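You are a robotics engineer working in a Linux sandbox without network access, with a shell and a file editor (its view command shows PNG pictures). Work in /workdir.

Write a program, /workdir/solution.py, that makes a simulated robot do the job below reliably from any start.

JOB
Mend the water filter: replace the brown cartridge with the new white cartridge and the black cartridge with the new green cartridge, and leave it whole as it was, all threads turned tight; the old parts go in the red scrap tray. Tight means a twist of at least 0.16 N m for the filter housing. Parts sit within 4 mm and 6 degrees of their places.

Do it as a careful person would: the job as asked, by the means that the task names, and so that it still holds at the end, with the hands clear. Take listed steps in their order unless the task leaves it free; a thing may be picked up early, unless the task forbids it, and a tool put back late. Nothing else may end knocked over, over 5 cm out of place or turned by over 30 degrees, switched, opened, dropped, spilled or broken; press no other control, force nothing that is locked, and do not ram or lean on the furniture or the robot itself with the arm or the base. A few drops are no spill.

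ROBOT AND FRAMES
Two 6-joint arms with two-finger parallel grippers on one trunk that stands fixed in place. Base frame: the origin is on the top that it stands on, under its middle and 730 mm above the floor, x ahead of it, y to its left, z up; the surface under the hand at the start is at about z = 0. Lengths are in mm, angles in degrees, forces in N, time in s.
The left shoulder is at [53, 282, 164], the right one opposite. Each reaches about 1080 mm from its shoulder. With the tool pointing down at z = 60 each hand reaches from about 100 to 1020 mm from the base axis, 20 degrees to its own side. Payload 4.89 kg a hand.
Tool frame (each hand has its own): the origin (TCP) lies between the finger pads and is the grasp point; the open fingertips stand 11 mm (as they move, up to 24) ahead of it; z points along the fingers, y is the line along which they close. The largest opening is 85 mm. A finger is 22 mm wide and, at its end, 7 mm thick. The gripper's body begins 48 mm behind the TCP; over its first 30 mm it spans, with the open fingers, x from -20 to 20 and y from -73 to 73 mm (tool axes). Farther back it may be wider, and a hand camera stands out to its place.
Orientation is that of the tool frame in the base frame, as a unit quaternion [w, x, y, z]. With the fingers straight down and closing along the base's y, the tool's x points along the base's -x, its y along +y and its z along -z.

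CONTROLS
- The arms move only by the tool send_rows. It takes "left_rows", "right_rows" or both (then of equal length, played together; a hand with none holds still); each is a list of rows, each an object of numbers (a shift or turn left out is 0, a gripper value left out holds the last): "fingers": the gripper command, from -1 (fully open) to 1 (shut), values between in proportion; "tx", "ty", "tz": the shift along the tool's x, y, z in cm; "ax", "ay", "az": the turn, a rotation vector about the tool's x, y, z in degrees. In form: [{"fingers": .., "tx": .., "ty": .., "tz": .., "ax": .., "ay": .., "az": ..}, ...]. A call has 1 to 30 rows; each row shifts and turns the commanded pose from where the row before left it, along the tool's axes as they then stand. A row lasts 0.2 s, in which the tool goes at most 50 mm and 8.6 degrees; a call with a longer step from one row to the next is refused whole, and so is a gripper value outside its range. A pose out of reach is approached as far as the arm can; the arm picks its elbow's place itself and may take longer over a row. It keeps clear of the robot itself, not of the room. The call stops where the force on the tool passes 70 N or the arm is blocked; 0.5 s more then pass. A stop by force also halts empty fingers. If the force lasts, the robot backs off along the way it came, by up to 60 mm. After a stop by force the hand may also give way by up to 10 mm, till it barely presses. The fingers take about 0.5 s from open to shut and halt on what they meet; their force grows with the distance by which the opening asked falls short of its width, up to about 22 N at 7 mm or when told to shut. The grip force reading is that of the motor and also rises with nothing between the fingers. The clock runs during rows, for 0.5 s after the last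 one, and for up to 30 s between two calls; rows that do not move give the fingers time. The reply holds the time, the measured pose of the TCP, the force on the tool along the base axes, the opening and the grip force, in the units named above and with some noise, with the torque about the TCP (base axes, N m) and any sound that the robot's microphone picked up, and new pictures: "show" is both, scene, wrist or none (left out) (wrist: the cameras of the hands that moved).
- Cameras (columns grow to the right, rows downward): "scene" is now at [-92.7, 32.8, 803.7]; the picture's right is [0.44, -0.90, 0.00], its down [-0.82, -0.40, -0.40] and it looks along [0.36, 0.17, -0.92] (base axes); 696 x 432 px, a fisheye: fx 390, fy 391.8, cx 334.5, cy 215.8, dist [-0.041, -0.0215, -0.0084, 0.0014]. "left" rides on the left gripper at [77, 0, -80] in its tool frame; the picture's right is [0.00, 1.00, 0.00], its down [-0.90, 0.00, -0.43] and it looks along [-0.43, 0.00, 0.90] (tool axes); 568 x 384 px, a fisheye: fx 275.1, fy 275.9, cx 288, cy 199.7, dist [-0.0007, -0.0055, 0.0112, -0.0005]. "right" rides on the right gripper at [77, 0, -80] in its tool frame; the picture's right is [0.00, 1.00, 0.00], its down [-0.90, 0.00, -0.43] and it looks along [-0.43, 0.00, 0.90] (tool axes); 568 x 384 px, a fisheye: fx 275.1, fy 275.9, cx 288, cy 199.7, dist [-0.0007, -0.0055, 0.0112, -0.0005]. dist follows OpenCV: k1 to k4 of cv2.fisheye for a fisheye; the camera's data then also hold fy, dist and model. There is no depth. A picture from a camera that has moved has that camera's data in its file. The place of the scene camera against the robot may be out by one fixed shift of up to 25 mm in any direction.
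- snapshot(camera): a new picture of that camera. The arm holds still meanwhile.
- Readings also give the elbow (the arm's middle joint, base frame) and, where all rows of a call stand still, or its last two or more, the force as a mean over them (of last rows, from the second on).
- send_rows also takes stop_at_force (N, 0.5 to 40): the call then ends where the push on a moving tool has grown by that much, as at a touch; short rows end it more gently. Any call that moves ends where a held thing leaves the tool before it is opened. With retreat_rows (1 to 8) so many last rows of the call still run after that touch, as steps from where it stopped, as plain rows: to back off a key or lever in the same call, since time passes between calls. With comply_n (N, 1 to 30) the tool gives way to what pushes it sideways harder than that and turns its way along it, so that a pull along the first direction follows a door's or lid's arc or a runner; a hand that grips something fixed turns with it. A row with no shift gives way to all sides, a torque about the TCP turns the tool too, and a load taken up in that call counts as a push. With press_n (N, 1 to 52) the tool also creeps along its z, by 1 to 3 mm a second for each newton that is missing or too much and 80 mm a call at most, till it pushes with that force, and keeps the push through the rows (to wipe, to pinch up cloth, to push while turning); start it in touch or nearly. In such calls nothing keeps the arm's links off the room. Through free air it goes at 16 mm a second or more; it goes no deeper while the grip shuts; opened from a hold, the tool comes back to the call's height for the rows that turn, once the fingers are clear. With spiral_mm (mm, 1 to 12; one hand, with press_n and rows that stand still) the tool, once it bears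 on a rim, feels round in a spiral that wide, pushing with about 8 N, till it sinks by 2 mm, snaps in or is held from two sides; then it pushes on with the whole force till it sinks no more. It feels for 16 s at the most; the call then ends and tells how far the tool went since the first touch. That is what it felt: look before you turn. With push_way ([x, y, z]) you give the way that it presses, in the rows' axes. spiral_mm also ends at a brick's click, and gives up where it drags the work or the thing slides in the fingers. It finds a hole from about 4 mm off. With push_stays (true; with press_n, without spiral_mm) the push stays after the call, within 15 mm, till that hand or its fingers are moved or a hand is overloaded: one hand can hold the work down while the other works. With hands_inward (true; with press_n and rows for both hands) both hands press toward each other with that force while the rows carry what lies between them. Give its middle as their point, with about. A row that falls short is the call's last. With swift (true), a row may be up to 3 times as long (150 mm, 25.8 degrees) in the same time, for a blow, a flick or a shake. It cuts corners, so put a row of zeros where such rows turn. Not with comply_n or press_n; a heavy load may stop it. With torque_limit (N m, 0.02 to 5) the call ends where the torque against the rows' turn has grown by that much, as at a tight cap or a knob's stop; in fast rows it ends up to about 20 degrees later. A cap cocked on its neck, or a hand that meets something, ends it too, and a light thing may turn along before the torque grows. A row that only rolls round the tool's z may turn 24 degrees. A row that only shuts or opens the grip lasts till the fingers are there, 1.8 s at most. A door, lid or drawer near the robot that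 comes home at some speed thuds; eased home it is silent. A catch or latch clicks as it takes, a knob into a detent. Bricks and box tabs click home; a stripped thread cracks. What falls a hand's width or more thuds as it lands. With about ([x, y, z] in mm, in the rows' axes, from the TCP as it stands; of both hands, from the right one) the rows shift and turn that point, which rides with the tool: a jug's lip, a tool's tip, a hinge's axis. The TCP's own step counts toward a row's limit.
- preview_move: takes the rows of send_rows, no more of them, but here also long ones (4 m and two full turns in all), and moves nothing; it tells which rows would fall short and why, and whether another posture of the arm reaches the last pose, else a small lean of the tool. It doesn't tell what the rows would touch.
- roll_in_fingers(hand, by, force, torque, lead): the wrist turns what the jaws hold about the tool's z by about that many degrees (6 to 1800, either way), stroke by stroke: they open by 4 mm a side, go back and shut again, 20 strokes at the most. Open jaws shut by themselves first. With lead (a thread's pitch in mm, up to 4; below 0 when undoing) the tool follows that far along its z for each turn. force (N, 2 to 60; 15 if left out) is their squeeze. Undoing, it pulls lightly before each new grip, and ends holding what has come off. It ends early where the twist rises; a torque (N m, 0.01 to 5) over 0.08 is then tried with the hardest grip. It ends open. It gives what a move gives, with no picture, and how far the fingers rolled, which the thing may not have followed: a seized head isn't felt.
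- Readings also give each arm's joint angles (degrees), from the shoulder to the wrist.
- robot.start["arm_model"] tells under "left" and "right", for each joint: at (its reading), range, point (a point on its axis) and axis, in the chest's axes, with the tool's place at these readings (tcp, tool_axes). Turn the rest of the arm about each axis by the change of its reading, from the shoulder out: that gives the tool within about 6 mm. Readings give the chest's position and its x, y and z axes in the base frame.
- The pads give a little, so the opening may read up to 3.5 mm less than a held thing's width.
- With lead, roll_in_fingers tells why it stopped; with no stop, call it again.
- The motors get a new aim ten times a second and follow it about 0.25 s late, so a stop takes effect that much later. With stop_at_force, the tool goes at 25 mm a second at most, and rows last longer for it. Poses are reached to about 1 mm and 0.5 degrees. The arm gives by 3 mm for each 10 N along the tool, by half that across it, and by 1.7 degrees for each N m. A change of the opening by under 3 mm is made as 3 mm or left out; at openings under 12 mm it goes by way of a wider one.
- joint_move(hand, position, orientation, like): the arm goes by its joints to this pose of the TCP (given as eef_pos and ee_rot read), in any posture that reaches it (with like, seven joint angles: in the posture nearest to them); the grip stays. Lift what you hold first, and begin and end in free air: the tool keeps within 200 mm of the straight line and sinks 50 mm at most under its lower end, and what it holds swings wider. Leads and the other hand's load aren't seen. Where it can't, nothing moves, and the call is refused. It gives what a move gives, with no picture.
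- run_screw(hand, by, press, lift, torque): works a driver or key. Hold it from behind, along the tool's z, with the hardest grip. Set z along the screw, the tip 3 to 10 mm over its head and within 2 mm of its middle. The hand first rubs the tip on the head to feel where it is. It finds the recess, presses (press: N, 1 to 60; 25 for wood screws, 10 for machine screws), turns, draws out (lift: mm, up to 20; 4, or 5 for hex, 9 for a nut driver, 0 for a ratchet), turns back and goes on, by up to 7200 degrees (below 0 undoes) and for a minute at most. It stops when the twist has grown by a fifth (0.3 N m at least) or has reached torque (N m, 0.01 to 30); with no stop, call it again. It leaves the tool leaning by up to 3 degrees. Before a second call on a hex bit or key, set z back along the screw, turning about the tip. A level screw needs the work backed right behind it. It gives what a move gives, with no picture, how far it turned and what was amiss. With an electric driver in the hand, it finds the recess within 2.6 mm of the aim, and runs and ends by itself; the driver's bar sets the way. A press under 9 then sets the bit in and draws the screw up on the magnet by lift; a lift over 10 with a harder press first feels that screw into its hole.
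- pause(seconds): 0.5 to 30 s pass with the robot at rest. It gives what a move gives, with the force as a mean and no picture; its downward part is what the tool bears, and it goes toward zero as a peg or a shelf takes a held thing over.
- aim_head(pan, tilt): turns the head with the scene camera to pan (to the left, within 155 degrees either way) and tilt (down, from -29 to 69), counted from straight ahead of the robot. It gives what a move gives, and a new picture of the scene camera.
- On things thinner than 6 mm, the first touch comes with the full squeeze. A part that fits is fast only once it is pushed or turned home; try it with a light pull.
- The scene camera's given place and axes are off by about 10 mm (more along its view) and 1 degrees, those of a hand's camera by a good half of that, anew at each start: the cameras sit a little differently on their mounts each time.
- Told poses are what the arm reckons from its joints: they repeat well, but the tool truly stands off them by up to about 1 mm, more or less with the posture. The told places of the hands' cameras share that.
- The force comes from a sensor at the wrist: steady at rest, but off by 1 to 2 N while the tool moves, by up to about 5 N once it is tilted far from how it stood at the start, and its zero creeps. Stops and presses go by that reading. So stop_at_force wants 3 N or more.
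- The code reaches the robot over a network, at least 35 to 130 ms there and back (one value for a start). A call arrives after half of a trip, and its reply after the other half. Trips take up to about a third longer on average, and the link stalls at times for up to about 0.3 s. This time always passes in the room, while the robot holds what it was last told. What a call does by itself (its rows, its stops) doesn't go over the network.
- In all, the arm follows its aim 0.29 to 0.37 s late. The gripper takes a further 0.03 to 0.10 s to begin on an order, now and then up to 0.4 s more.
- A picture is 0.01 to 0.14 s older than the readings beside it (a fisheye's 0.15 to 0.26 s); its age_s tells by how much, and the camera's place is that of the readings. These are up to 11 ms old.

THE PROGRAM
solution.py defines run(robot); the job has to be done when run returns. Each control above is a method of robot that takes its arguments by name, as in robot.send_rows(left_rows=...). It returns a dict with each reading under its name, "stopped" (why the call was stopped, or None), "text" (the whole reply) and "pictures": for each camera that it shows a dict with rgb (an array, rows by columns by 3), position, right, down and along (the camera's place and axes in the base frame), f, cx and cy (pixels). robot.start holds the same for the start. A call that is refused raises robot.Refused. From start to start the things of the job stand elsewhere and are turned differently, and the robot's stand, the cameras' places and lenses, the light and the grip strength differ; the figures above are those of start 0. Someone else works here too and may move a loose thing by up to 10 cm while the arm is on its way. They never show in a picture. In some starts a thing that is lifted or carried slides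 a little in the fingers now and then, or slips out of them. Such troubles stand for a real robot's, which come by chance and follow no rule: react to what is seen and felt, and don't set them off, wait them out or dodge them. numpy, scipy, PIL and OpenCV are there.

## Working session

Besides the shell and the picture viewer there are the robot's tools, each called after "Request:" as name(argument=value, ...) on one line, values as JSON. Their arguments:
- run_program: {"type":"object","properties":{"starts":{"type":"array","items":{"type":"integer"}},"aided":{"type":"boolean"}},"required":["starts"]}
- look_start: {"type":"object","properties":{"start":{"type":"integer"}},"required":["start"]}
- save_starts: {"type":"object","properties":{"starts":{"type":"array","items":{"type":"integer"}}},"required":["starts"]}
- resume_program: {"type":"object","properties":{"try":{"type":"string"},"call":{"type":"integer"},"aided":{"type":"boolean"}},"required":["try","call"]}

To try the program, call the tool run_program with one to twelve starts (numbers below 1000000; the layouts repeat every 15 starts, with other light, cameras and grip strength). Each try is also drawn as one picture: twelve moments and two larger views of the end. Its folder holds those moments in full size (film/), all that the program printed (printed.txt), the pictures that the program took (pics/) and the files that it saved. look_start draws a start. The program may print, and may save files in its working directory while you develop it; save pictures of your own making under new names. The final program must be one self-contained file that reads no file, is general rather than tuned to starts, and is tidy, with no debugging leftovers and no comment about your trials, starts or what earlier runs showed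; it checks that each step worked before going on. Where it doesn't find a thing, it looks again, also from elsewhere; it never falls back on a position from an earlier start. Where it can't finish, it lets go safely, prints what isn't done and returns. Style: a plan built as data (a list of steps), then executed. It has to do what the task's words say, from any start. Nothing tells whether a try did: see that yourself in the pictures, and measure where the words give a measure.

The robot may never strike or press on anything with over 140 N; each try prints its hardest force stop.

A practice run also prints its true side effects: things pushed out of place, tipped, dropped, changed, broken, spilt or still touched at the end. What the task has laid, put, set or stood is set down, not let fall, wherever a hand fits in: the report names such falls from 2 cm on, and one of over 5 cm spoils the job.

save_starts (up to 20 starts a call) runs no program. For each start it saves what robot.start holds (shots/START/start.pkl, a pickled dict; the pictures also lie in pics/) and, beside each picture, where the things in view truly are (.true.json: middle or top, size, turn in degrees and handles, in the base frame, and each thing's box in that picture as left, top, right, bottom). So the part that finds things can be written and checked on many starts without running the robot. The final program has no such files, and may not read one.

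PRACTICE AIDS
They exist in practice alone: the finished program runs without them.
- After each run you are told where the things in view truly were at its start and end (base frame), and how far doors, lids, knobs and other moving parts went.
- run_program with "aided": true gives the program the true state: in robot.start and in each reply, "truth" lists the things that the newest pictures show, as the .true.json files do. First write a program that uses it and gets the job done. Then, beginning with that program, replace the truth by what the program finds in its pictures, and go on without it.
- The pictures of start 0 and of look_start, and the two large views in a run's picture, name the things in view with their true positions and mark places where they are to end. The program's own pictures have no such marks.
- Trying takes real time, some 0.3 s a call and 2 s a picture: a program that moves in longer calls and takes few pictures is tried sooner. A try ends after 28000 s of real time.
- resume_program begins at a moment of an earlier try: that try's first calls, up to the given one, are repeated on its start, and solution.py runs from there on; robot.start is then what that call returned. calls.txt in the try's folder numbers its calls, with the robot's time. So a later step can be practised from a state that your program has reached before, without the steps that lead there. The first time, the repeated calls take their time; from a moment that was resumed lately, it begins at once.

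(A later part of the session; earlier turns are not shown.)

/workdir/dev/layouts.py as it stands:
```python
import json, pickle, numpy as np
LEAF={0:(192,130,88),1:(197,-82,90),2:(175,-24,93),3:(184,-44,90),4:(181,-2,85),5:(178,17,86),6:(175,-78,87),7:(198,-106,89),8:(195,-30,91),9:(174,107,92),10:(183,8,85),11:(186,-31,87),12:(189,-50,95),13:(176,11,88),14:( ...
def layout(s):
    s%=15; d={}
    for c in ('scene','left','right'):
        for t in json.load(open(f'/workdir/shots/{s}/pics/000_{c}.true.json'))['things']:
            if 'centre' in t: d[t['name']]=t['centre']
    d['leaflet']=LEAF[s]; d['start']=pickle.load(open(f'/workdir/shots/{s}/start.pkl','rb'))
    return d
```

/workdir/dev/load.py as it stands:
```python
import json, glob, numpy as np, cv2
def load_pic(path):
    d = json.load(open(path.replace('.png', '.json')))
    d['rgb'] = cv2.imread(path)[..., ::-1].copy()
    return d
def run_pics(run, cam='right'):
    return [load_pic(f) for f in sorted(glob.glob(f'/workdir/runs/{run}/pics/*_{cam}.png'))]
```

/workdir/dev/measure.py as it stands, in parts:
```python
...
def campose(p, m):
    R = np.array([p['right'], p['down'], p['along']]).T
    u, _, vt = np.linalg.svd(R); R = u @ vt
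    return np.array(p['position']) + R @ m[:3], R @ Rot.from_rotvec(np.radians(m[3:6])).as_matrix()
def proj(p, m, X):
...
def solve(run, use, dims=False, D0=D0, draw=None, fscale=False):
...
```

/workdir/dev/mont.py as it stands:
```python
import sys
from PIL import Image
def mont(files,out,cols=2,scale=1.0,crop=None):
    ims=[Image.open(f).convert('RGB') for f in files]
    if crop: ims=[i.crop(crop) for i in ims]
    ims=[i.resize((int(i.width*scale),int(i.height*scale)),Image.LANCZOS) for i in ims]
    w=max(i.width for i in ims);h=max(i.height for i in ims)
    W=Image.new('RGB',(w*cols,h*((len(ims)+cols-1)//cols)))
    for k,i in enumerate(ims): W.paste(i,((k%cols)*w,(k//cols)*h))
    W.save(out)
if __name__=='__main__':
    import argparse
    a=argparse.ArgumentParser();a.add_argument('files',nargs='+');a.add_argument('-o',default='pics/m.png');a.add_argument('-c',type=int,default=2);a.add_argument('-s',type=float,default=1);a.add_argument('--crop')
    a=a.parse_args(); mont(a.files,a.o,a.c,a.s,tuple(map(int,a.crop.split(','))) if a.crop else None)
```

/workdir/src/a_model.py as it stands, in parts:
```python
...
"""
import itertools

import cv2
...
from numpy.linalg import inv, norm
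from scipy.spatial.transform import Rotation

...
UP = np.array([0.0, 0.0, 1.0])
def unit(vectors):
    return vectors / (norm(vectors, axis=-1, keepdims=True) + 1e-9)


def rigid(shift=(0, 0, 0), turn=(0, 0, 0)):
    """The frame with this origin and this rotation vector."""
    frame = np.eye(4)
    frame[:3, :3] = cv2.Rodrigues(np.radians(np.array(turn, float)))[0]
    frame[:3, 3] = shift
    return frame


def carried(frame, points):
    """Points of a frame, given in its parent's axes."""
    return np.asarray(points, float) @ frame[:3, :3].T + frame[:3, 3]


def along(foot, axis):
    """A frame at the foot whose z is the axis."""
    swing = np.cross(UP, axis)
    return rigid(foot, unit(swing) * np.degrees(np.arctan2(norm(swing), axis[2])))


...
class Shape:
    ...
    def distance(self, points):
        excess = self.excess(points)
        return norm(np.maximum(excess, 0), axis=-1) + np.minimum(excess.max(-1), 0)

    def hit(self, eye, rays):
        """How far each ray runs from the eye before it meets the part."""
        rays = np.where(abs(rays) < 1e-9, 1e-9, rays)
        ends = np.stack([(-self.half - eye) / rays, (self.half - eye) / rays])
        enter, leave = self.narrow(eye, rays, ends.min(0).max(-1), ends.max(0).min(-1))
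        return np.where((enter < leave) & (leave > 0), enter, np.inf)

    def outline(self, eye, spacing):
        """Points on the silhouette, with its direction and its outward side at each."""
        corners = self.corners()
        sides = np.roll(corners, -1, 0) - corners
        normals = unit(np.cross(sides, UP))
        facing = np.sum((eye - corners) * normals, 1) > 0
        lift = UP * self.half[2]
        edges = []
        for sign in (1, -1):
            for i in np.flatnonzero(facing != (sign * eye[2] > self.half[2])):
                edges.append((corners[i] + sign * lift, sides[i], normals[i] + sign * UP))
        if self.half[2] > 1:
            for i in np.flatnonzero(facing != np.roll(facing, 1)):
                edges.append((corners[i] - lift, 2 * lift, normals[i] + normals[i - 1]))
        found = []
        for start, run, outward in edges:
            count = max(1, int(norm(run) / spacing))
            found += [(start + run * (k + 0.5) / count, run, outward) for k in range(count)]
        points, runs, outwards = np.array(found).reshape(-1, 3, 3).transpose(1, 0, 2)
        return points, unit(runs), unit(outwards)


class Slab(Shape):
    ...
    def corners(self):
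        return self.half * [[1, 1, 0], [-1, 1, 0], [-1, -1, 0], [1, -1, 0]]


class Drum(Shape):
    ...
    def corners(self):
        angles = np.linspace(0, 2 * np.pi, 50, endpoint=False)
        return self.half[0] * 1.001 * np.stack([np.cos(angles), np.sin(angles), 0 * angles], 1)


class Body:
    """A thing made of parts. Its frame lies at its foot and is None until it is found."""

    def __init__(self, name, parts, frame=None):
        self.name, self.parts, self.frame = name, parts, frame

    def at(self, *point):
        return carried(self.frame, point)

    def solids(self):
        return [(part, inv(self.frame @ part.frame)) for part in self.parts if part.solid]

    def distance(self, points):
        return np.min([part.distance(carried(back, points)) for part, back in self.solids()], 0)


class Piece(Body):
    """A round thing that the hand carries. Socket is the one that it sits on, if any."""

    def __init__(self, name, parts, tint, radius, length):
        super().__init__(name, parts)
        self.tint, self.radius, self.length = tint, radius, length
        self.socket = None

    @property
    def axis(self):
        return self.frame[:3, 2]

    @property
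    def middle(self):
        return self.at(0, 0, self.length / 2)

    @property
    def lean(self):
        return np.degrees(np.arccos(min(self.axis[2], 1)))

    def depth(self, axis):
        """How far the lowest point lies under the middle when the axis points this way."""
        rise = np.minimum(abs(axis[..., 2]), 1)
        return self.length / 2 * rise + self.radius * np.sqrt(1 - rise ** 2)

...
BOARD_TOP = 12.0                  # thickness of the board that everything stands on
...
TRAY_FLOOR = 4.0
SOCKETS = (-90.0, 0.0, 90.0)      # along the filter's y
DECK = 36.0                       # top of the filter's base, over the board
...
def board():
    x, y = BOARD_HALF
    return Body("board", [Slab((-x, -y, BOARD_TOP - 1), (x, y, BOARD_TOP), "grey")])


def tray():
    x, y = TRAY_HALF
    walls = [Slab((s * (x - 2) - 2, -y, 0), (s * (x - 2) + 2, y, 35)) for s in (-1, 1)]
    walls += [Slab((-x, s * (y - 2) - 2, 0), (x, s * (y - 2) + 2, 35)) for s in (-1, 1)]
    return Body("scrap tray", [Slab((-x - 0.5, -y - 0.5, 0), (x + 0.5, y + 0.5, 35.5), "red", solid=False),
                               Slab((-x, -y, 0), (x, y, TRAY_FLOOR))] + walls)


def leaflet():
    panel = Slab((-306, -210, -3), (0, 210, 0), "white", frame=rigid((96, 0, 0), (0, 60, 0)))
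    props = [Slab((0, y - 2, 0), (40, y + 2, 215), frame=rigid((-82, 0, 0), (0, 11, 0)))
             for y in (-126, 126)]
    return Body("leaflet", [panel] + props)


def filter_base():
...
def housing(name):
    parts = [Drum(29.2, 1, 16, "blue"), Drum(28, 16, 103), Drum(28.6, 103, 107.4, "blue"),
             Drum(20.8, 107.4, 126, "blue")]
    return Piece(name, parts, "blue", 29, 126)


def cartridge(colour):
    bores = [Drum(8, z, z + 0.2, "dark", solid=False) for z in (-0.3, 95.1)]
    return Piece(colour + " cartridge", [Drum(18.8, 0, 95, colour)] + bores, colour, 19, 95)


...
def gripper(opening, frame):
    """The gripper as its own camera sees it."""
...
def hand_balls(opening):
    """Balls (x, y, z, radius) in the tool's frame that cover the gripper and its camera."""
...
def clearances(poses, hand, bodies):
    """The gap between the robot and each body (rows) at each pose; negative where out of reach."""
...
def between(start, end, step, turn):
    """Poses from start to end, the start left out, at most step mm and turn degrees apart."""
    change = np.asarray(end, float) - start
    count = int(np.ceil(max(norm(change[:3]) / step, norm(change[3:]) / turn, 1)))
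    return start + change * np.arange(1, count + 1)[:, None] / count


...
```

View /workdir/pics/m.png

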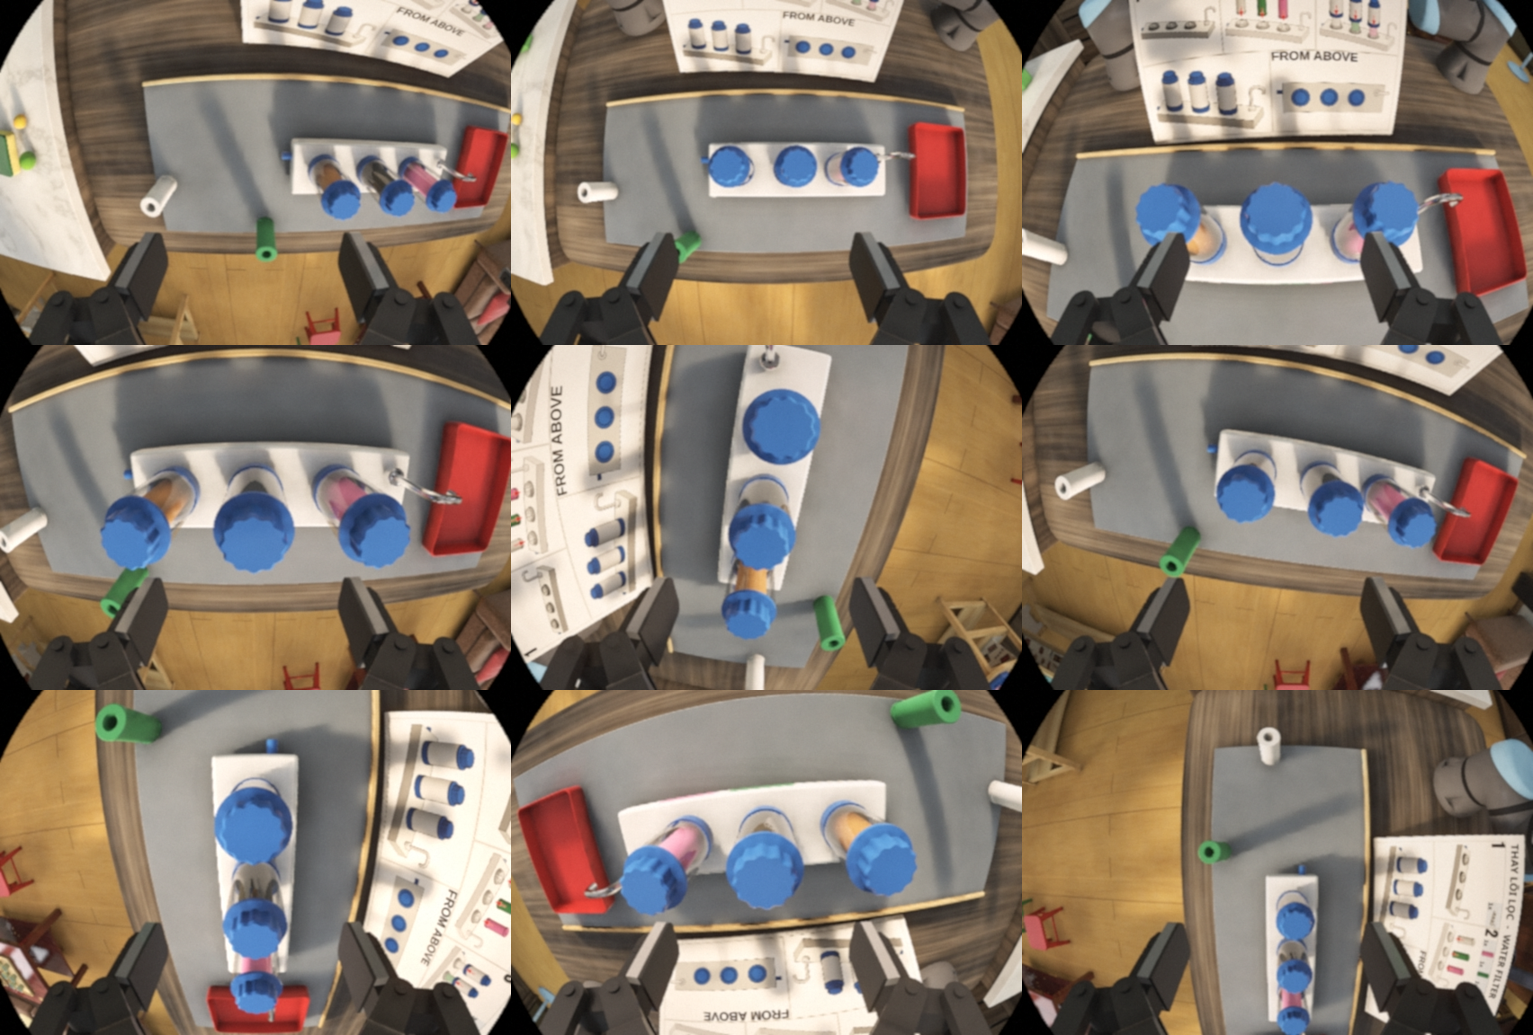

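```bash
cd /workdir && python3 dev/mont.py $(for i in 0 1 2 3 4 5 6 7 8 9 10 11 12 13 14; do echo shots/$i/pics/000_right.png; done) -c 4 -s 0.75; python3 - <<'E'
import sys; sys.path.insert(0,'dev')
from layouts import *
for s in range(15):
    d=layout(s); print(s, d['start']['right_eef_pos'], d['start']['left_eef_pos'], 'W', d.get('white cartridge'), 'G', d.get('green cartridge'), 'ym', d['black cartridge'][1], d['leaflet'])
E
```

```text
0 [579.1, -206.5, 331.7] [629.6, 257.9, 322.9] W [592.0, -331.0, 60.0] G [461.0, -173.0, 60.0] ym 35.0 (192, 130, 88)
1 [541.5, -148.4, 344.7] [485.0, 282.9, 394.6] W [510.0, -181.0, 60.0] G [445.0, -237.0, 60.0] ym 35.0 (197, -82, 90)
2 [524.1, -199.0, 303.5] [622.4, 269.1, 301.3] W [609.0, -250.0, 60.0] G [460.0, -279.0, 60.0] ym 35.0 (175, -24, 93)
3 [486.3, -280.2, 369.6] [455.3, 133.8, 389.2] W [616.0, -319.0, 60.0] G [380.0, -140.0, 60.0] ym -65.0 (184, -44, 90)
4 [539.8, -320.3, 385.6] [531.1, 180.9, 327.0] W [424.0, -292.0, 60.0] G [607.0, -252.0, 60.0] ym -65.0 (181, -2, 85)
5 [529.5, -185.6, 365.8] [541.6, 272.0, 393.8] W [593.0, -82.0, 60.0] G [485.0, -206.0, 60.0] ym 35.0 (178, 17, 86)
6 [389.6, -271.5, 359.5] [540.5, 150.6, 296.7] W [516.0, -449.0, 60.0] G [612.0, -255.0, 60.0] ym -65.0 (175, -78, 87)
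7 [467.9, -309.6, 316.6] [533.0, 174.3, 330.6] W [532.0, -321.0, 60.0] G [432.0, -267.0, 60.0] ym -65.0 (198, -106, 89)
8 [502.2, -250.0, 371.1] [525.5, 195.5, 385.9] W [579.0, -297.0, 60.0] G [571.0, -33.0, 60.0] ym -65.0 (195, -30, 91)
9 [653.4, -282.1, 272.2] [529.1, 186.6, 397.4] W [534.0, -398.0, 60.0] G [573.0, -114.0, 60.0] ym -15.0 (174, 107, 92)
10 [530.4, -184.3, 368.5] [597.4, 362.4, 381.3] W [435.0, -245.0, 60.0] G [438.0, -183.0, 60.0] ym 35.0 (183, 8, 85)
11 [535.3, -167.1, 378.8] [515.3, 221.9, 367.8] W [608.0, -323.0, 60.0] G [462.0, -192.0, 60.0] ym 35.0 (186, -31, 87)
12 [528.0, -189.6, 363.4] [485.5, 280.9, 344.0] W [514.0, -208.0, 60.0] G [379.0, 93.0, 60.0] ym 35.0 (189, -50, 95)
13 [537.4, -163.1, 378.0] [552.3, 346.7, 293.4] W [501.0, -241.0, 60.0] G [591.0, -228.0, 60.0] ym 35.0 (176, 11, 88)
14 [583.6, -261.6, 382.2] [516.3, 220.5, 376.8] W [386.0, -202.0, 60.0] G [606.0, -414.0, 60.0] ym -65.0 (181, -41, 95)
```

View /workdir/pics/m.png

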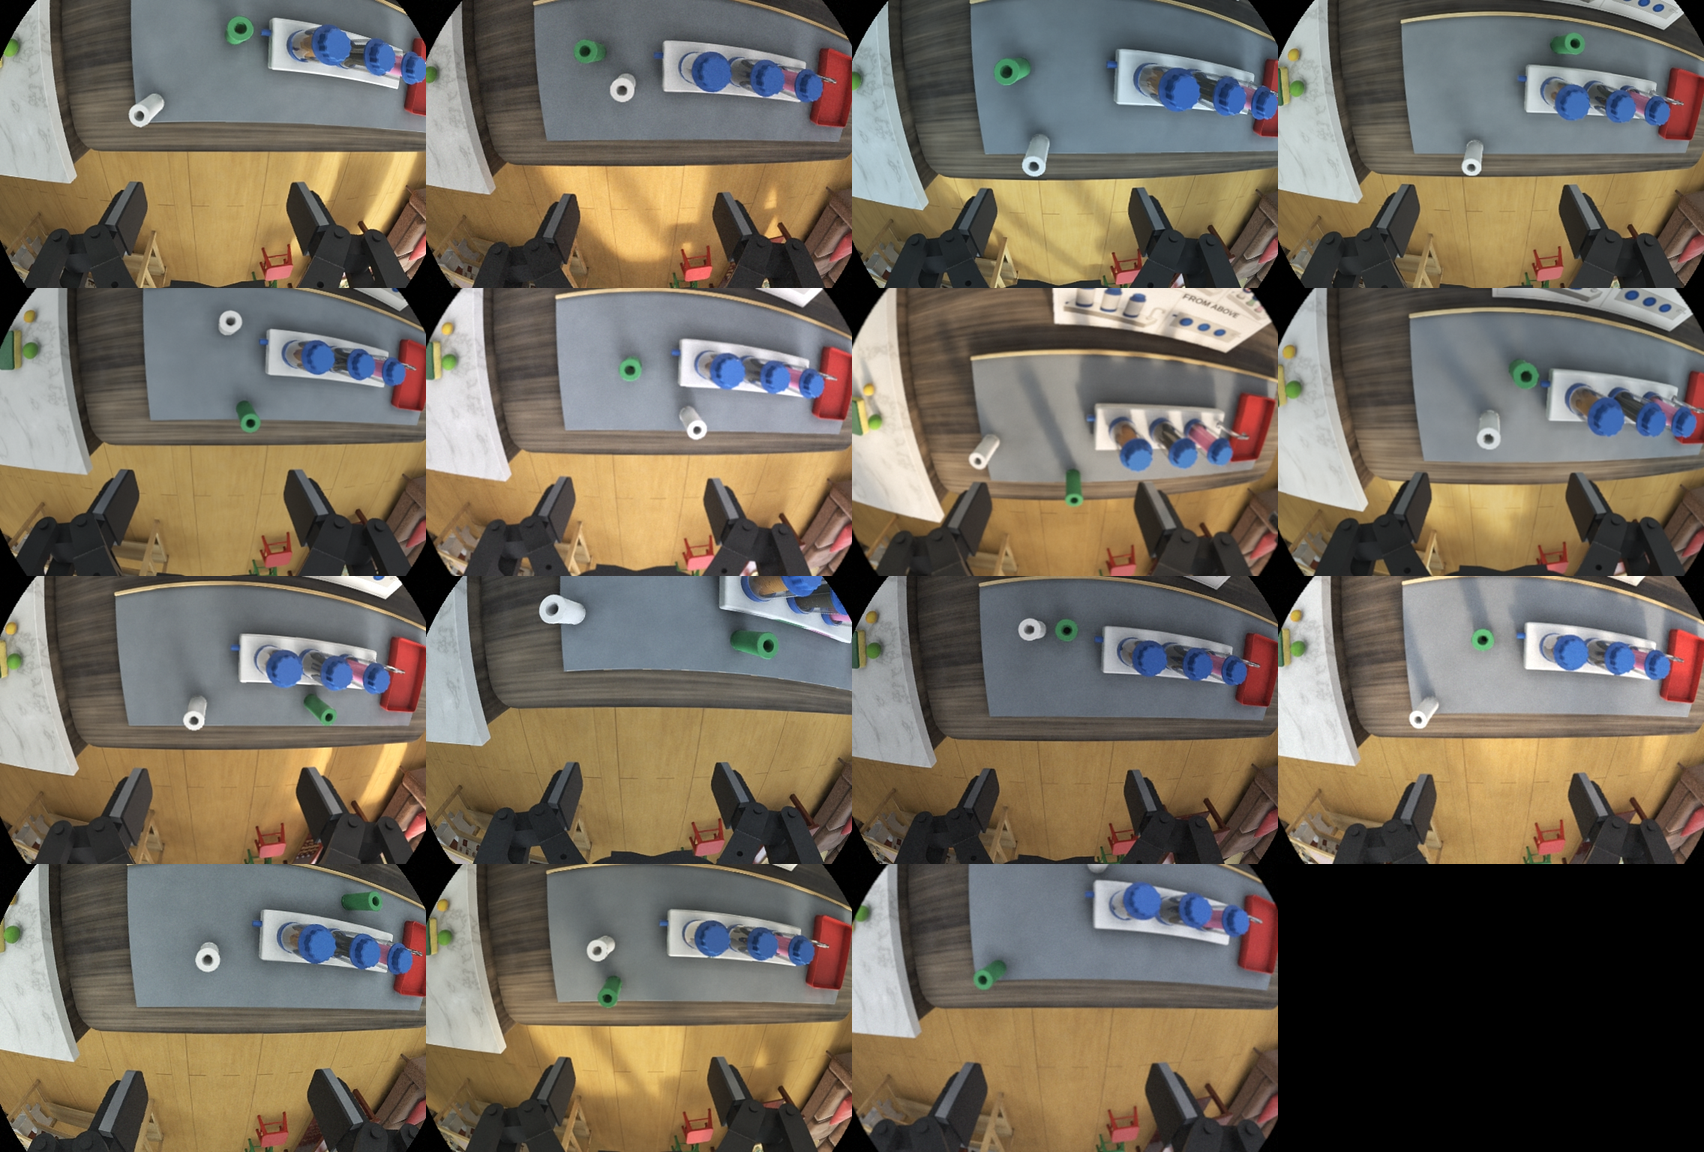

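```bash
cd /workdir && python3 - <<'E'
import re
s=open('src/a_model.py').read()
a=s.index('    def outline(self, eye, spacing):'); b=s.index('class Body:')
new='''    def moved(self, frame):
        twin = copy.copy(self)
        twin.frame = frame @ self.frame
        return twin

    def outline(self, eyes, spacing):
        """For each eye: points on the edges, their outward side, and which lie on the silhouette."""
        rim, normals = (np.tile(array, (2, 1)) for array in self.rim(spacing))
        ends = np.repeat([1, -1], len(rim) // 2)
        points = rim + np.outer(ends, UP) * self.half
        sights = eyes[:, None] - points
        to_side, to_end = np.sum(sights * normals, -1), sights[..., 2] * ends
        outwards = abs(to_end)[..., None] * normals + (abs(to_side) * ends)[..., None] * UP
        return np.broadcast_to(points, sights.shape), unit(outwards), to_side * to_end < 0


class Slab(Shape):
    """A box between two corners."""

    def excess(self, points):
        return abs(points) - self.half

    def narrow(self, eye, rays, enter, leave):
        return enter, leave

    def rim(self, spacing):
        found = []
        for normal in np.array([[1, 0, 0], [0, 1, 0], [-1, 0, 0], [0, -1, 0]]):
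            run = np.cross(UP, normal) * self.half
            found += [(normal * self.half + k * run, normal) for k in spread(norm(run), spacing)]
        return np.array(found).transpose(1, 0, 2)


class Drum(Shape):
    """A cylinder along z."""

    def __init__(self, radius, low, high, tint=None, solid=True, y=0):
        super().__init__((-radius, y - radius, low), (radius, y + radius, high), tint, solid)

    def excess(self, points):
        across = np.hypot(points[..., 0], points[..., 1])
        return np.stack([across - self.half[0], abs(points[..., 2]) - self.half[2]], -1)

    def narrow(self, eye, rays, enter, leave):
        slope = np.sum(rays[:, :2] ** 2, 1)
        middle = -(rays[:, :2] @ eye[:2]) / slope
        chord = np.sqrt(np.maximum(middle ** 2 - (eye[:2] @ eye[:2] - self.half[0] ** 2) / slope, 0))
        return np.maximum(enter, middle - chord), np.minimum(leave, middle + chord)

    def rim(self, spacing):
        normals = heading(np.pi * spread(np.pi * self.half[0], spacing))
        return self.half[0] * normals, normals

    def outline(self, eyes, spacing):
        radius, offset = self.half[0], norm(eyes[:, :2], axis=1, keepdims=True)
        levels = np.repeat(spread(self.half[2], spacing), 2)
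        sides = np.resize([1, -1], len(levels))
        normals = heading(np.arctan2(eyes[:, 1:2], eyes[:, :1])
                          + sides * np.arccos(radius / np.maximum(offset, radius)))
        flanks = (radius * normals + np.outer(levels, UP) * self.half, normals,
                  np.broadcast_to(offset > 1.5 * radius, normals.shape[:2]))
        return [np.concatenate(pair, 1) for pair in zip(super().outline(eyes, spacing), flanks)]


'''
s=s[:a]+new+s[b:]
s=s.replace('import itertools\n','import copy\nimport itertools\n')
s=s.replace('''def rigid(shift''','''def heading(radians):
    return np.stack([np.cos(radians), np.sin(radians), 0 * radians], -1)


def spread(half, spacing):
    """Middles, from -1 to 1, of the stretches about this long that make up twice the half."""
    count = int(round(2 * half / spacing))
    return (np.arange(count) + 0.5) * 2 / max(count, 1) - 1


def rigid(shift''',1)
open('src/a_model.py','w').write(s)
E
cat > src/b_vision.py <<'E'


# ---------------------------------------------------------------------------------------------
# Seeing
# ---------------------------------------------------------------------------------------------

# The mix of red, green and blue in which a tint stands out; its hue, saturation and brightness.
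TINTS = {
    "blue": ((-0.5, -0.5, 1.0), (190, 240), (0.4, 1.0), (25, 256)),
    "green": ((-0.5, 1.0, -0.5), (95, 175), (0.3, 1.0), (25, 256)),
    "red": ((1.0, -0.5, -0.5), (-25, 20), (0.45, 1.0), (35, 256)),
    "brown": ((0.0, 1.0, -1.0), (15, 60), (0.2, 1.0), (45, 256)),
    "white": ((0.3, 0.4, 0.3), (0, 360), (0.0, 0.33), (95, 256)),
    "grey": ((0.0, 0.0, 1.0), (0, 360), (0.0, 0.4), (55, 256)),
    "black": ((-1.0, 0.0, 0.0), (0, 360), (0.0, 1.0), (0, 105)),
    "dark": ((-0.3, -0.4, -0.3), (0, 360), (0.0, 1.0), (0, 190)),
}
FIELD_OF_VIEW = np.radians(58)    # from the camera's axis
MOUNT_SPREAD = (8, 8, 8, 0.7, 0.7, 0.7, 0.5)


class View:
    """A picture of the hand's camera.

    The mount, shared by all views, corrects the camera's told place: a shift, a turn, and the
    pixels by which edges appear farther out than they are.
    """

    def __init__(self, picture, hand, mount):
        self.lens, self.hand, self.mount = picture, hand, mount
        self.told = rigid(picture["position"])
        axes = np.array([picture["right"], picture["down"], picture["along"]]).T
        self.told[:3, :3] = Rotation.from_matrix(axes).as_matrix()
        self.rgb = cv2.GaussianBlur(np.float32(picture["rgb"]), (0, 0), 0.7)
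        self.layers = {}

    @property
    def frame(self):
        return self.told @ rigid(self.mount[:3], self.mount[3:6])

    @property
    def eye(self):
        return self.frame[:3, 3]

    def layer(self, tint):
        """Two pictures in one: how strong the tint's mix is, and whether the colour fits it."""
        if tint not in self.layers:
            mix, hues, saturations, values = TINTS[tint]
            hue, saturation, value = cv2.split(cv2.cvtColor(self.rgb, cv2.COLOR_RGB2HSV))
            fits = (((hue - hues[0]) % 360 <= hues[1] - hues[0])
                    & (saturations[0] <= saturation) & (saturation <= saturations[1])
                    & (values[0] <= value) & (value <= values[1]))
            self.layers[tint] = np.dstack([self.rgb @ np.float32(mix), np.float32(fits)])
        return self.layers[tint]

    def read(self, layer, points):
        """The layer's values where the points appear, and which of them are in the picture."""
        x, y, z = np.moveaxis(carried(inv(self.frame), points), -1, 0)
        off_axis = np.hypot(x, y) + 1e-9
        angle = np.arctan2(off_axis, z)
        scale = angle * np.polyval([*self.lens["dist"][::-1], 1], angle ** 2) / off_axis
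        columns = self.lens["cx"] + self.lens["f"] * scale * x
        rows = self.lens["cy"] + self.lens["fy"] * scale * y
        height, width = layer.shape[:2]
        inside = ((angle < FIELD_OF_VIEW) & (columns > 2) & (columns < width - 3)
                  & (rows > 2) & (rows < height - 3))
        values = [map_coordinates(plane, [rows, columns], order=1) for plane in cv2.split(layer)]
        return np.array(values), inside

    def hidden(self, points, bodies):
        """Which points lie behind the gripper or one of the bodies."""
        eye = self.eye
        covered = np.zeros(len(points), bool)
        for body in [self.hand] + bodies:
            for part, back in body.solids():
                covered |= part.hit(carried(back, eye), (points - eye) @ back[:3, :3].T) < 0.99
        return covered


class Outline:
    """The points of a body's silhouette that a view should show, and the edges found near them."""

    def __init__(self, view, body, others, reach):
        self.view = view
        eye = view.eye
        spacing = max(2.5, 3 * norm(body.at(0, 0, 0) - eye) / view.lens["f"])
        found = []
        for part in body.tinted():
            frame = body.frame @ part.frame
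            points, outwards, shown = part.outline(carried(inv(frame), [eye]), max(spacing, part.half.max() / 20))
            points, outwards = carried(frame, points[shown]), outwards[shown] @ frame[:3, :3].T
            steps = outwards * norm(points - eye, axis=1, keepdims=True) / view.lens["f"]
            offsets, inside = self.find_edges(part.tint, points, steps, reach)
            found.append(np.c_[points, steps, offsets, np.full(len(points), list(TINTS).index(part.tint))][inside])
        points, steps, offsets, tints = np.split(np.vstack(found), [3, 6, 7], axis=1)
        clear = ~(view.hidden(points + 2 * steps, [body] + others) | view.hidden(points - 2 * steps, others))
        for part, back in itertools.chain(*(thing.solids() for thing in [body] + others)):
            if part.tint:
                behind = part.hit(carried(back, eye), (points + 2 * steps - eye) @ back[:3, :3].T) < np.inf
                clear &= ~(behind & (tints[:, 0] == list(TINTS).index(part.tint)))
        self.expected = int(clear.sum())
        clear &= np.isfinite(offsets[:, 0])
        camera = inv(view.frame)
        self.points = carried(inv(body.frame), points[clear])
        self.edges = carried(camera, (points + offsets * steps)[clear])
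        self.slopes = (steps / np.sum(steps ** 2, 1, keepdims=True))[clear] @ camera[:3, :3].T

    def find_edges(self, tint, points, steps, reach):
        """How many steps out from each point the tint ends: NaN where it does not within reach."""
        places = np.arange(-reach - 3, reach + 1.1, 0.5)
        (mix, fits), inside = self.view.read(self.view.layer(tint), points[:, None] + places[:, None] * steps[:, None])
        fall = mix[:, 3:-2] - mix[:, 5:]
        before, here, after = fall[:, :-2], fall[:, 1:-1], fall[:, 2:]
        places = places[5:-2]
        peaks = (here >= before) & (here > after) & (here > 3) & (np.maximum(fits[:, :-7], fits[:, 2:-5]) > 0.5)
        strength = np.where(peaks & inside[:, 7:], here * (1 - 0.6 * (places / (reach + 1)) ** 2), 0)
        best = np.arange(len(points)), strength.argmax(1)
        bend = np.minimum(before[best] - 2 * here[best] + after[best], -1e-6)
        offsets = places[best[1]] + 0.25 * (before[best] - after[best]) / bend
        return np.where(strength[best] > 0, offsets, np.nan), inside[:, len(places) // 2 + 6]

    def misfit(self, frame):
        """For the body at this frame: its points, the pixels per mm there, and their errors."""
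        camera = self.view.frame
        points, slopes = carried(frame, self.points), self.slopes @ camera[:3, :3].T
        errors = np.sum((points - carried(camera, self.edges)) * slopes, 1) + self.view.mount[6]
        return points, slopes, errors

    def support(self, frame):
        """The share of the silhouette that the picture bears out."""
        return np.sum(abs(self.misfit(frame)[2]) < 1.3) / (self.expected + 5)


def adjust(body, outlines, spreads, tolerance, mount_spreads=(0,) * 7, axes=np.eye(3)):
    """Move the body, and the camera on its mount, till the outlines lie on their edges.

    The spreads tell how far it may plausibly shift along the axes and turn about them.
    """
    spreads = np.r_[spreads, mount_spreads]
    total = np.zeros(13)
    for _ in range(6):
        pivot = body.middle
        rows, errors = [], []
        for outline in outlines:
            points, slopes, error = outline.misfit(body.frame)
            camera = outline.view.frame
            rows.append(np.c_[slopes @ axes, np.radians(np.cross(points - pivot, slopes)) @ axes,
                              -slopes @ camera[:3, :3],
                              -np.radians(np.cross(points - camera[:3, 3], slopes)) @ camera[:3, :3],
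                              np.ones(len(points))] * spreads)
            errors.append(error)
        rows, errors = np.vstack(rows), np.concatenate(errors)
        weighted = rows.T / (1 + (errors / tolerance) ** 2) / (2 * tolerance) ** 2
        step = -np.linalg.solve(weighted @ rows + np.eye(13), weighted @ errors + total)
        total += step
        step *= spreads
        body.frame = rigid(pivot + axes @ step[:3], axes @ step[3:6]) @ rigid(-pivot) @ body.frame
        outlines[0].view.mount += step[6:]


def fit(view, body, others, spreads, reaches=(8, 4, 2.5), axes=np.eye(3)):
    """Draw the body onto the edges near it; returns its last outline."""
    for reach in reaches:
        outline = Outline(view, body, others, reach)
        adjust(body, [outline], spreads, reach / 4, axes=axes)
    return outline


def likely_frames(view, body, frames, others, margin, count=4):
    """Those of the frames at which the body's silhouette best parts its tints from the rest."""
    def placed(points):
        return np.einsum("nij,nkj->nki", frames[:, :3, :3], points) + frames[:, None, :3, 3]

    parts = body.tinted()
    fitting = [view.read(view.layer(part.tint), placed(part.probes()[None]))[0][1].mean(1) for part in parts]
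    frames = frames[np.mean(fitting, 0) > 0.5 * np.mean(fitting, 0).max()]
    middles = placed(carried(inv(body.frame), body.middle)[None, None])[:, 0]
    if isinstance(body, Piece):
        free = ~view.hidden(middles, others)
        frames, middles = frames[free], middles[free]
    gains, weights = np.zeros(len(frames)), 5
    for part in parts:
        eyes = carried(inv(part.frame), np.einsum("nji,nj->ni", frames[:, :3, :3], view.eye - frames[:, :3, 3]))
        points, outwards, shown = part.outline(eyes, 2.5 * margin)
        (inner, fits), _ = view.read(view.layer(part.tint), placed(carried(part.frame, points - margin * outwards)))
        (outer, _), inside = view.read(view.layer(part.tint), placed(carried(part.frame, points + margin * outwards)))
        gains += np.sum(np.tanh((inner - outer) / 30) * fits * (shown & inside), 1)
        weights += np.sum(shown, 1)
    scores, best = gains / weights, []
    while len(best) < count and len(scores) and scores.max() > 0.12:
        top = scores.argmax()
        best.append(frames[top])
        scores[(norm(middles - middles[top], axis=1) < 5 * margin)
               & (np.sum(frames[:, :3, :3] * frames[top, :3, :3], (1, 2)) > 2.5)] = 0
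    return best
E
python3 - <<'E'
s=open('/workdir/src/a_model.py').read()
s=s.replace("from scipy.spatial.transform","from scipy.ndimage import map_coordinates\nfrom scipy.spatial.transform")
s=s.replace('''    def outline(self, eyes, spacing):
        """For each eye''','''    def probes(self):
        """A few points inside the part, in its body's frame."""
        return carried(self.frame, 0.6 * self.half * np.vstack([np.eye(3), -np.eye(3)]))

    def outline(self, eyes, spacing):
        """For each eye''')
s=s.replace('''    def solids(self):''','''    @property
    def middle(self):
        return self.at(0, 0, 0)

    def tinted(self):
        return [part for part in self.parts if part.tint]

    def solids(self):''')
open('/workdir/src/a_model.py','w').write(s)
E
cat > dev/build.sh <<'E'
#!/bin/sh
# usage: dev/build.sh [debug files...]
cd /workdir && cat src/*.py > dev/sol.py && cat dev/sol.py "$@" > solution.py && python3 -m py_compile solution.py && wc -l solution.py
E
chmod +x dev/build.sh
cat > dev/t_safe.py <<'E'
import sys; sys.path.insert(0,'/workdir/dev'); sys.path.insert(0,'/workdir/src')
from a_model import *
from layouts import *
np.set_printoptions(suppress=True, precision=0, linewidth=200)
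Ls=[];S=[]
for s in range(15):
    d=layout(s); L=leaflet(); L.frame=rigid((*d['leaflet'][:2],0),(0,0,d['leaflet'][2]-90)); Ls.append(L); S.append(np.r_[d['start']['right_eef_pos'],0,0])
W=leaflet(); W.frame=rigid((175,-130,0),(0,0,-5)); W2=leaflet(); W2.frame=rigid((200,-130,0),(0,0,5))
hb=hand_balls(85)
print('start',np.array([clearances(S[s],hb,[Ls[s]])[0,0] for s in range(15)]))
for p in [(430,-150,450,0,15),(400,-150,430,0,15),(420,-100,430,0,15),(450,-150,420,0,20),(420,-200,420,0,15),(400,-60,430,0,15),(380,0,430,0,15),(380,100,430,0,15),(400,-100,400,0,10)]:
    p=np.array(p,float)
    print(p, clearances(p,hb,Ls+[W,W2])[:-1,0], 'path', min(clearances(between(S[s],p,10,5),hb,[Ls[s]])[0].min() for s in range(15)).round())
E
python3 dev/t_safe.py
```

```text
start [163.  52.  49.  34.  33.  66.  26.  20.  55. 128.  60.  41.  62.  63.  29.]
[ 430. -150.  450.    0.   15.] [179.  60.  61.  52.  60.  74.  27.  58.  71. 153.  69.  51.  73.  71.  67.  24.  76.] path 22.0
[ 400. -150.  430.    0.   15.] [181.  70.  71.  62.  69.  82.  37.  68.  81. 159.  78.  61.  83.  80.  77.  33.  81.] path 22.0
[ 420. -100.  430.    0.   15.] [186.  70.  71.  63.  69.  82.  37.  68.  81. 161.  78.  61.  83.  80.  77.  34.  86.] path 22.0
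[ 450. -150.  420.    0.   20.] [172.  50.  51.  42.  51.  66.  17.  48.  60. 146.  60.  41.  62.  62.  56.  14.  66.] path 17.0
[ 420. -200.  420.    0.   15.] [168.  57.  57.  49.  57.  71.  24.  55.  67. 146.  66.  47.  69.  68.  63.  21.  68.] path 22.0
[400. -60. 430.   0.  15.] [192.  79.  80.  72.  78.  90.  47.  77.  90. 167.  86.  70.  92.  88.  86.  42.  95.] path 23.0
[380.   0. 430.   0.  15.] [197.  86.  87.  79.  84.  96.  54.  84.  97. 172.  92.  77.  99.  94.  93.  50. 102.] path 23.0
[380. 100. 430.   0.  15.] [178.  80.  77.  70.  72.  83.  49.  78.  87. 154.  79.  67.  91.  82.  85.  47.  95.] path 23.0
[ 400. -100.  400.    0.   10.] [195.  83.  85.  77.  83.  95.  51.  81.  95. 172.  91.  75.  97.  93.  91.  46.  94.] path 23.0
```

```bash
cd /workdir && cat > src/c_scene.py <<'E'


# ---------------------------------------------------------------------------------------------
# What is known of the table
# ---------------------------------------------------------------------------------------------

RESTING = (12, 12, 0, 0, 0, 4)    # how a thing that rests may differ from where it is thought to be
BORNE_OUT = 0.5                   # the share of its silhouette that shows a thing to be there
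ENOUGH = 25                       # points of a silhouette that must be in view to tell


def grid(xs, ys, step, turns):
    """Frames on a grid between these limits, with each of the turns (rotation matrices)."""
    places = np.stack(np.meshgrid(np.arange(*xs, step), np.arange(*ys, step)), -1).reshape(-1, 2)
    frames = np.tile(np.eye(4), (len(turns), len(places), 1, 1))
    frames[:, :, :3, :3] = np.array(turns)[:, None]
    frames[:, :, :2, 3] = places
    return frames.reshape(-1, 4, 4)


def yaws(low, high, step):
    return [rigid(turn=(0, 0, yaw))[:3, :3] for yaw in np.arange(low, high + 1, step)]


class Scene:
    """The things and their places, kept up to date from the pictures."""

    def __init__(self):
        self.mount = np.zeros(7)
        self.board, self.leaflet, self.tray, self.filter = board(), leaflet(), tray(), filter_base()
        self.housings = [housing(f"housing {k + 1}") for k in range(len(SOCKETS))]
        self.cartridges = {}
        for socket, piece in enumerate(self.housings):
            piece.socket = socket

    @property
    def pieces(self):
        return self.housings + list(self.cartridges.values())

    def known(self, without=()):
        things = [self.board, self.leaflet, self.tray, self.filter] + self.pieces
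        return [thing for thing in things if thing.frame is not None and thing not in without]

    def seated(self):
        return [piece for piece in self.pieces if piece.socket is not None]

    def socket_frame(self, socket, rise=0.0):
        return rigid((0, SOCKETS[socket], DECK + rise))

    def seat(self, piece, socket, rise=0.0):
        piece.socket, piece.rise = socket, rise
        piece.frame = self.filter.frame @ self.socket_frame(socket, rise)

    def move(self, thing, frame):
        thing.frame, thing.lost = frame, False
        for piece in self.seated() if thing is self.filter else ():
            self.seat(piece, piece.socket, piece.rise)

    def stand_in(self, thing):
        """A copy of the thing to try places with, and the other things. The filter's copy includes its housings."""
        body, members = copy.copy(thing), [thing]
        if thing is self.filter:
            members += [piece for piece in self.housings if piece.socket is not None]
            body.parts = thing.parts + [part.moved(self.socket_frame(piece.socket, piece.rise))
                                        for piece in members[1:] for part in piece.parts]
        return body, self.known(members)

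    def ground(self, places):
        """The height of what lies under each place."""
        heights = np.zeros(len(places))
        for thing, top in ((self.board, BOARD_TOP), (self.tray, BOARD_TOP + TRAY_FLOOR)):
            if thing.frame is not None:
                heights[thing.distance(np.c_[places[:, :2], np.full(len(places), top - 0.5)]) < 0] = top
        return heights

    def resting_frames(self, thing):
        """Sets of the frames that the thing may rest at, each with the grid's step."""
        if thing is self.board:
            yield grid((380, 580), (-200, 200), 12, yaws(-20, 20, 2)), 12
        elif thing is self.leaflet:
            yield grid((100, 300), (-320, 320), 12, yaws(-21, 21, 3)), 12
        elif isinstance(thing, Piece):
            for axes, step in (([UP], 6), (heading(np.radians(np.arange(0, 360, 15))), 10)):
                frames = grid((230, 760), (-650, 650), step, [along((0, 0, 0), axis)[:3, :3] for axis in axes])
                frames[:, 2, 3] = self.ground(frames[:, :3, 3]) + thing.depth(frames[:, :3, 2])
                yield frames @ rigid((0, 0, -thing.length / 2)), 6
        else:
            turns = yaws(-40, 40, 5) if thing is self.filter else yaws(-90, 90, 10)
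            yield self.board.frame @ rigid((0, 0, BOARD_TOP)) @ grid((-140, 140), (-450, 450), 10, turns), 8

    def search(self, view, thing):
        """Look for the thing all over the view; tells whether it was found."""
        body, others = self.stand_in(thing)
        for frames, margin in self.resting_frames(thing):
            found = []
            for body.frame in likely_frames(view, body, frames, others, margin):
                outline = fit(view, body, others, RESTING, (10, 6, 4, 2.5))
                if outline.expected >= ENOUGH and outline.support(body.frame) > BORNE_OUT:
                    found.append((outline.support(body.frame) * outline.expected, body.frame))
            if found:
                self.move(thing, max(found, key=lambda pair: pair[0])[1])
                return True
        return False

    def track(self, view, thing):
        """Refine the thing's place. Tells whether it is there, or None if the view can't tell."""
        body, others = self.stand_in(thing)
        if Outline(view, body, others, 1).expected < ENOUGH:
            return None
        if fit(view, body, others, RESTING).support(body.frame) < BORNE_OUT:
            return False
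        self.move(thing, body.frame)
        return True

    def calibrate(self, views):
        """Find the camera's true place on the hand from views of the filter from several sides."""
        body, others = self.stand_in(self.filter)
        outlines = []
        for view in views:
            near = self.filter.frame @ grid((-36, 37), (-36, 37), 4, yaws(0, 0, 1))
            for body.frame in likely_frames(view, body, near, others, 5, count=1):
                outlines.append(fit(view, body, others, (12, 12, 6, 1, 1, 2), (10, 6, 3)))
        body.frame = self.filter.frame
        for tolerance in (8, 2, 1, 0.6):
            adjust(body, outlines, RESTING, tolerance, MOUNT_SPREAD)
            outlines = [Outline(view, body, others, 3) for view in views] if tolerance < 8 else outlines
        self.move(self.filter, body.frame)
        return min(outline.support(body.frame) for outline in outlines) > BORNE_OUT
E
python3 - <<'E'
s=open('/workdir/src/a_model.py').read()
s=s.replace("        self.name, self.parts, self.frame = name, parts, frame\n","        self.name, self.parts, self.frame = name, parts, frame\n        self.lost = frame is None\n")
s=s.replace("        self.socket = None\n","        self.socket, self.rise = None, 0.0\n")
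s=s.replace('''    @property
    def middle(self):
        return self.at(0, 0, 0)

''','''    @property
    def middle(self):
        return self.at(*self.centre)

''')
s=s.replace('''    def __init__(self, name, parts, frame=None):''','''    centre = (0, 0, 0)

    def __init__(self, name, parts, frame=None):''')
s=s.replace('''    @property
    def middle(self):
        return self.at(0, 0, self.length / 2)

''','')
s=s.replace("        self.socket, self.rise = None, 0.0\n","        self.centre = (0, 0, length / 2)\n        self.socket, self.rise = None, 0.0\n")
open('/workdir/src/a_model.py','w').write(s)
s=open('/workdir/src/b_vision.py').read()
s=s.replace("middles = placed(carried(inv(body.frame), body.middle)[None, None])[:, 0]","middles = placed(np.array([[body.centre]]))[:, 0]")
open('/workdir/src/b_vision.py','w').write(s)
E
cat > dev/vis.py <<'E'
import sys, time, json; sys.path.insert(0,'/workdir/dev')
from sol import *
from load import *
np.set_printoptions(suppress=True, precision=2, linewidth=200)
NOMINAL=rigid((77,0,-80)); a=np.radians(25.44); NOMINAL[:3,:3]=np.array([[0,1,0],[-np.cos(a),0,-np.sin(a)],[-np.sin(a),0,np.cos(a)]]).T
def mkview(p, mount, opening=85):
    v=View(p,None,mount); v.hand=gripper(opening, v.told@inv(NOMINAL)); return v
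def pix(view, X):
    x,y,z=np.moveaxis(carried(inv(view.frame),X),-1,0); o=np.hypot(x,y)+1e-9; t=np.arctan2(o,z); s=t*np.polyval([*view.lens['dist'][::-1],1],t*t)/o
    return np.stack([view.lens['cx']+view.lens['f']*s*x, view.lens['cy']+view.lens['fy']*s*y],-1)
def draw(view, pairs, S=2):
    img=cv2.resize(view.lens['rgb'],None,fx=S,fy=S,interpolation=cv2.INTER_CUBIC)
    for body, others in pairs:
        o=Outline(view,body,others,2.5)
        for part in body.tinted():
            f=body.frame@part.frame; P,O,sh=part.outline(carried(inv(f),[view.eye]),6)
            for u in pix(view,carried(f,P[sh])): cv2.circle(img,tuple(((u+.5)*S-.5).round().astype(int).clip(-999,9999).tolist()),0,(255,0,255),-1)
        if len(o.points):
            e=o.misfit(body.frame)[2]
            for u,ee in zip(pix(view,carried(view.frame,o.edges)),e): cv2.circle(img,tuple(((u+.5)*S-.5).round().astype(int).tolist()),1,(0,255,0) if abs(ee)<1.3 else (255,0,0),-1)
    return img
def save(imgs, cols=2, path='/workdir/pics/m.png'):
    h,w=imgs[0].shape[:2]; W=np.zeros((h*((len(imgs)+cols-1)//cols),w*cols,3),np.uint8)
    for k,i in enumerate(imgs): W[k//cols*h:k//cols*h+h,k%cols*w:k%cols*w+w]=i
    cv2.imwrite(path,W[...,::-1])
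def yaw(f): return np.degrees(np.arctan2(f[1,0],f[0,0]))
E
cat > dev/t_vis.py <<'E'
from vis import *
from layouts import layout
for s in map(int,sys.argv[1:]):
    P=run_pics(f'008_start{s}'); d=layout(s); sc=Scene(); V=[mkview(p,sc.mount) for p in P]
    for c in ('white','green'): sc.cartridges[c]=cartridge(c)
    out=[]
    for th in (sc.board, sc.filter):
        t=time.time(); ok=sc.search(V[1],th); out.append(f'{th.name} {ok} {time.time()-t:.1f}s')
    t=time.time(); ok=sc.calibrate([V[i] for i in (1,3,4,6,7)])
    ym=d['black cartridge'][1]
    print(s,out,'calib',ok,sc.mount,f'{time.time()-t:.1f}s','filter',sc.filter.middle-[475,ym,12],round(yaw(sc.filter.frame),2))
    tr={sc.board:(475,ym+20),sc.tray:(475,ym+335),sc.leaflet:d['leaflet'][:2],**{sc.cartridges[c]:d[c+' cartridge'][:2] for c in ('white','green')}}
    for th in tr:
        t=time.time(); ok=sc.search(V[1],th)
        sup=[]
        if ok:
            for v in V:
                b,o=sc.stand_in(th); n=Outline(v,b,o,1).expected
                if n>=ENOUGH: sup.append('%d:%.2f(%.1f)'%(n,fit(v,b,o,RESTING).support(b.frame),norm(b.middle[:2]-tr[th])))
                else: sup.append('-')
        print('   ',th.name,ok,f'{time.time()-t:.1f}s',th.middle[:2]-tr[th] if ok else '', round(yaw(th.frame),1) if ok else '', ' '.join(sup))
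    sup=[]
    for v in V:
        b,o=sc.stand_in(sc.filter); ol=fit(v,b,o,RESTING); sup.append('%d:%.2f(%.1f)'%(ol.expected,ol.support(b.frame),norm(b.middle[:2]-[475,ym])))
    print('    filter',' '.join(sup))
    save([draw(V[i],[sc.stand_in(t) for t in [sc.board,sc.tray,sc.leaflet,sc.filter,*sc.cartridges.values()] if t.frame is not None],2)[::1] for i in (1,3)],1)
E
dev/build.sh && cd dev && python3 t_vis.py 6
```

```text
721 solution.pyTraceback (most recent call last):
  File "/workdir/dev/t_vis.py", line 8, in <module>
    t=time.time(); ok=sc.search(V[1],th); out.append(f'{th.name} {ok} {time.time()-t:.1f}s')
                      ~~~~~~~~~^^^^^^^^^
  File "/workdir/dev/sol.py", line 687, in search
    for frames, margin in self.resting_frames(thing):
                          ~~~~~~~~~~~~~~~~~~~^^^^^^^
  File "/workdir/dev/sol.py", line 682, in resting_frames
    yield self.board.frame @ rigid((0, 0, BOARD_TOP)) @ grid((-140, 140), (-450, 450), 10, turns), 8
          ~~~~~~~~~~~~~~~~~^~~~~~~~~~~~~~~~~~~~~~~~~~
ValueError: matmul: Input operand 0 does not have enough dimensions (has 0, gufunc core with signature (n?,k),(k,m?)->(n?,m?) requires 1)
```

```bash
cd /workdir/dev && cat > t1.py <<'E'
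from vis import *
P=run_pics('008_start6'); sc=Scene(); V=[mkview(p,sc.mount) for p in P]
b,o=sc.stand_in(sc.board)
for frames,m in sc.resting_frames(sc.board):
    t=time.time(); F=likely_frames(V[1],b,frames,o,m); print(time.time()-t)
    for b.frame in F:
        print(b.middle,yaw(b.frame)); ol=fit(V[1],b,o,RESTING,(10,6,4,2.5)); print('  ',b.middle,yaw(b.frame),ol.expected,ol.support(b.frame))
b.frame=F[0]; fit(V[1],b,o,RESTING,(10,6,4,2.5)); save([draw(V[1],[(b,o)])],1)
E
python3 t1.py
```

```text
1.188783884048462
[476. -68.   0.] 0.0
   [481.65 -50.9    0.  ] 0.2104462882807457 96 0.44554455445544555
[476.   4.   0.] 0.0
   [481.68   4.64   0.  ] 0.2216053747814677 98 0.2912621359223301
[476. 124.   0.] 0.0
   [480.83 128.46   0.  ] 0.37894888978391816 99 0.2980769230769231
[ 488. -128.    0.] 0.0
   [ 481.22 -134.94    0.  ] -0.057628522711364184 96 0.33663366336633666
```

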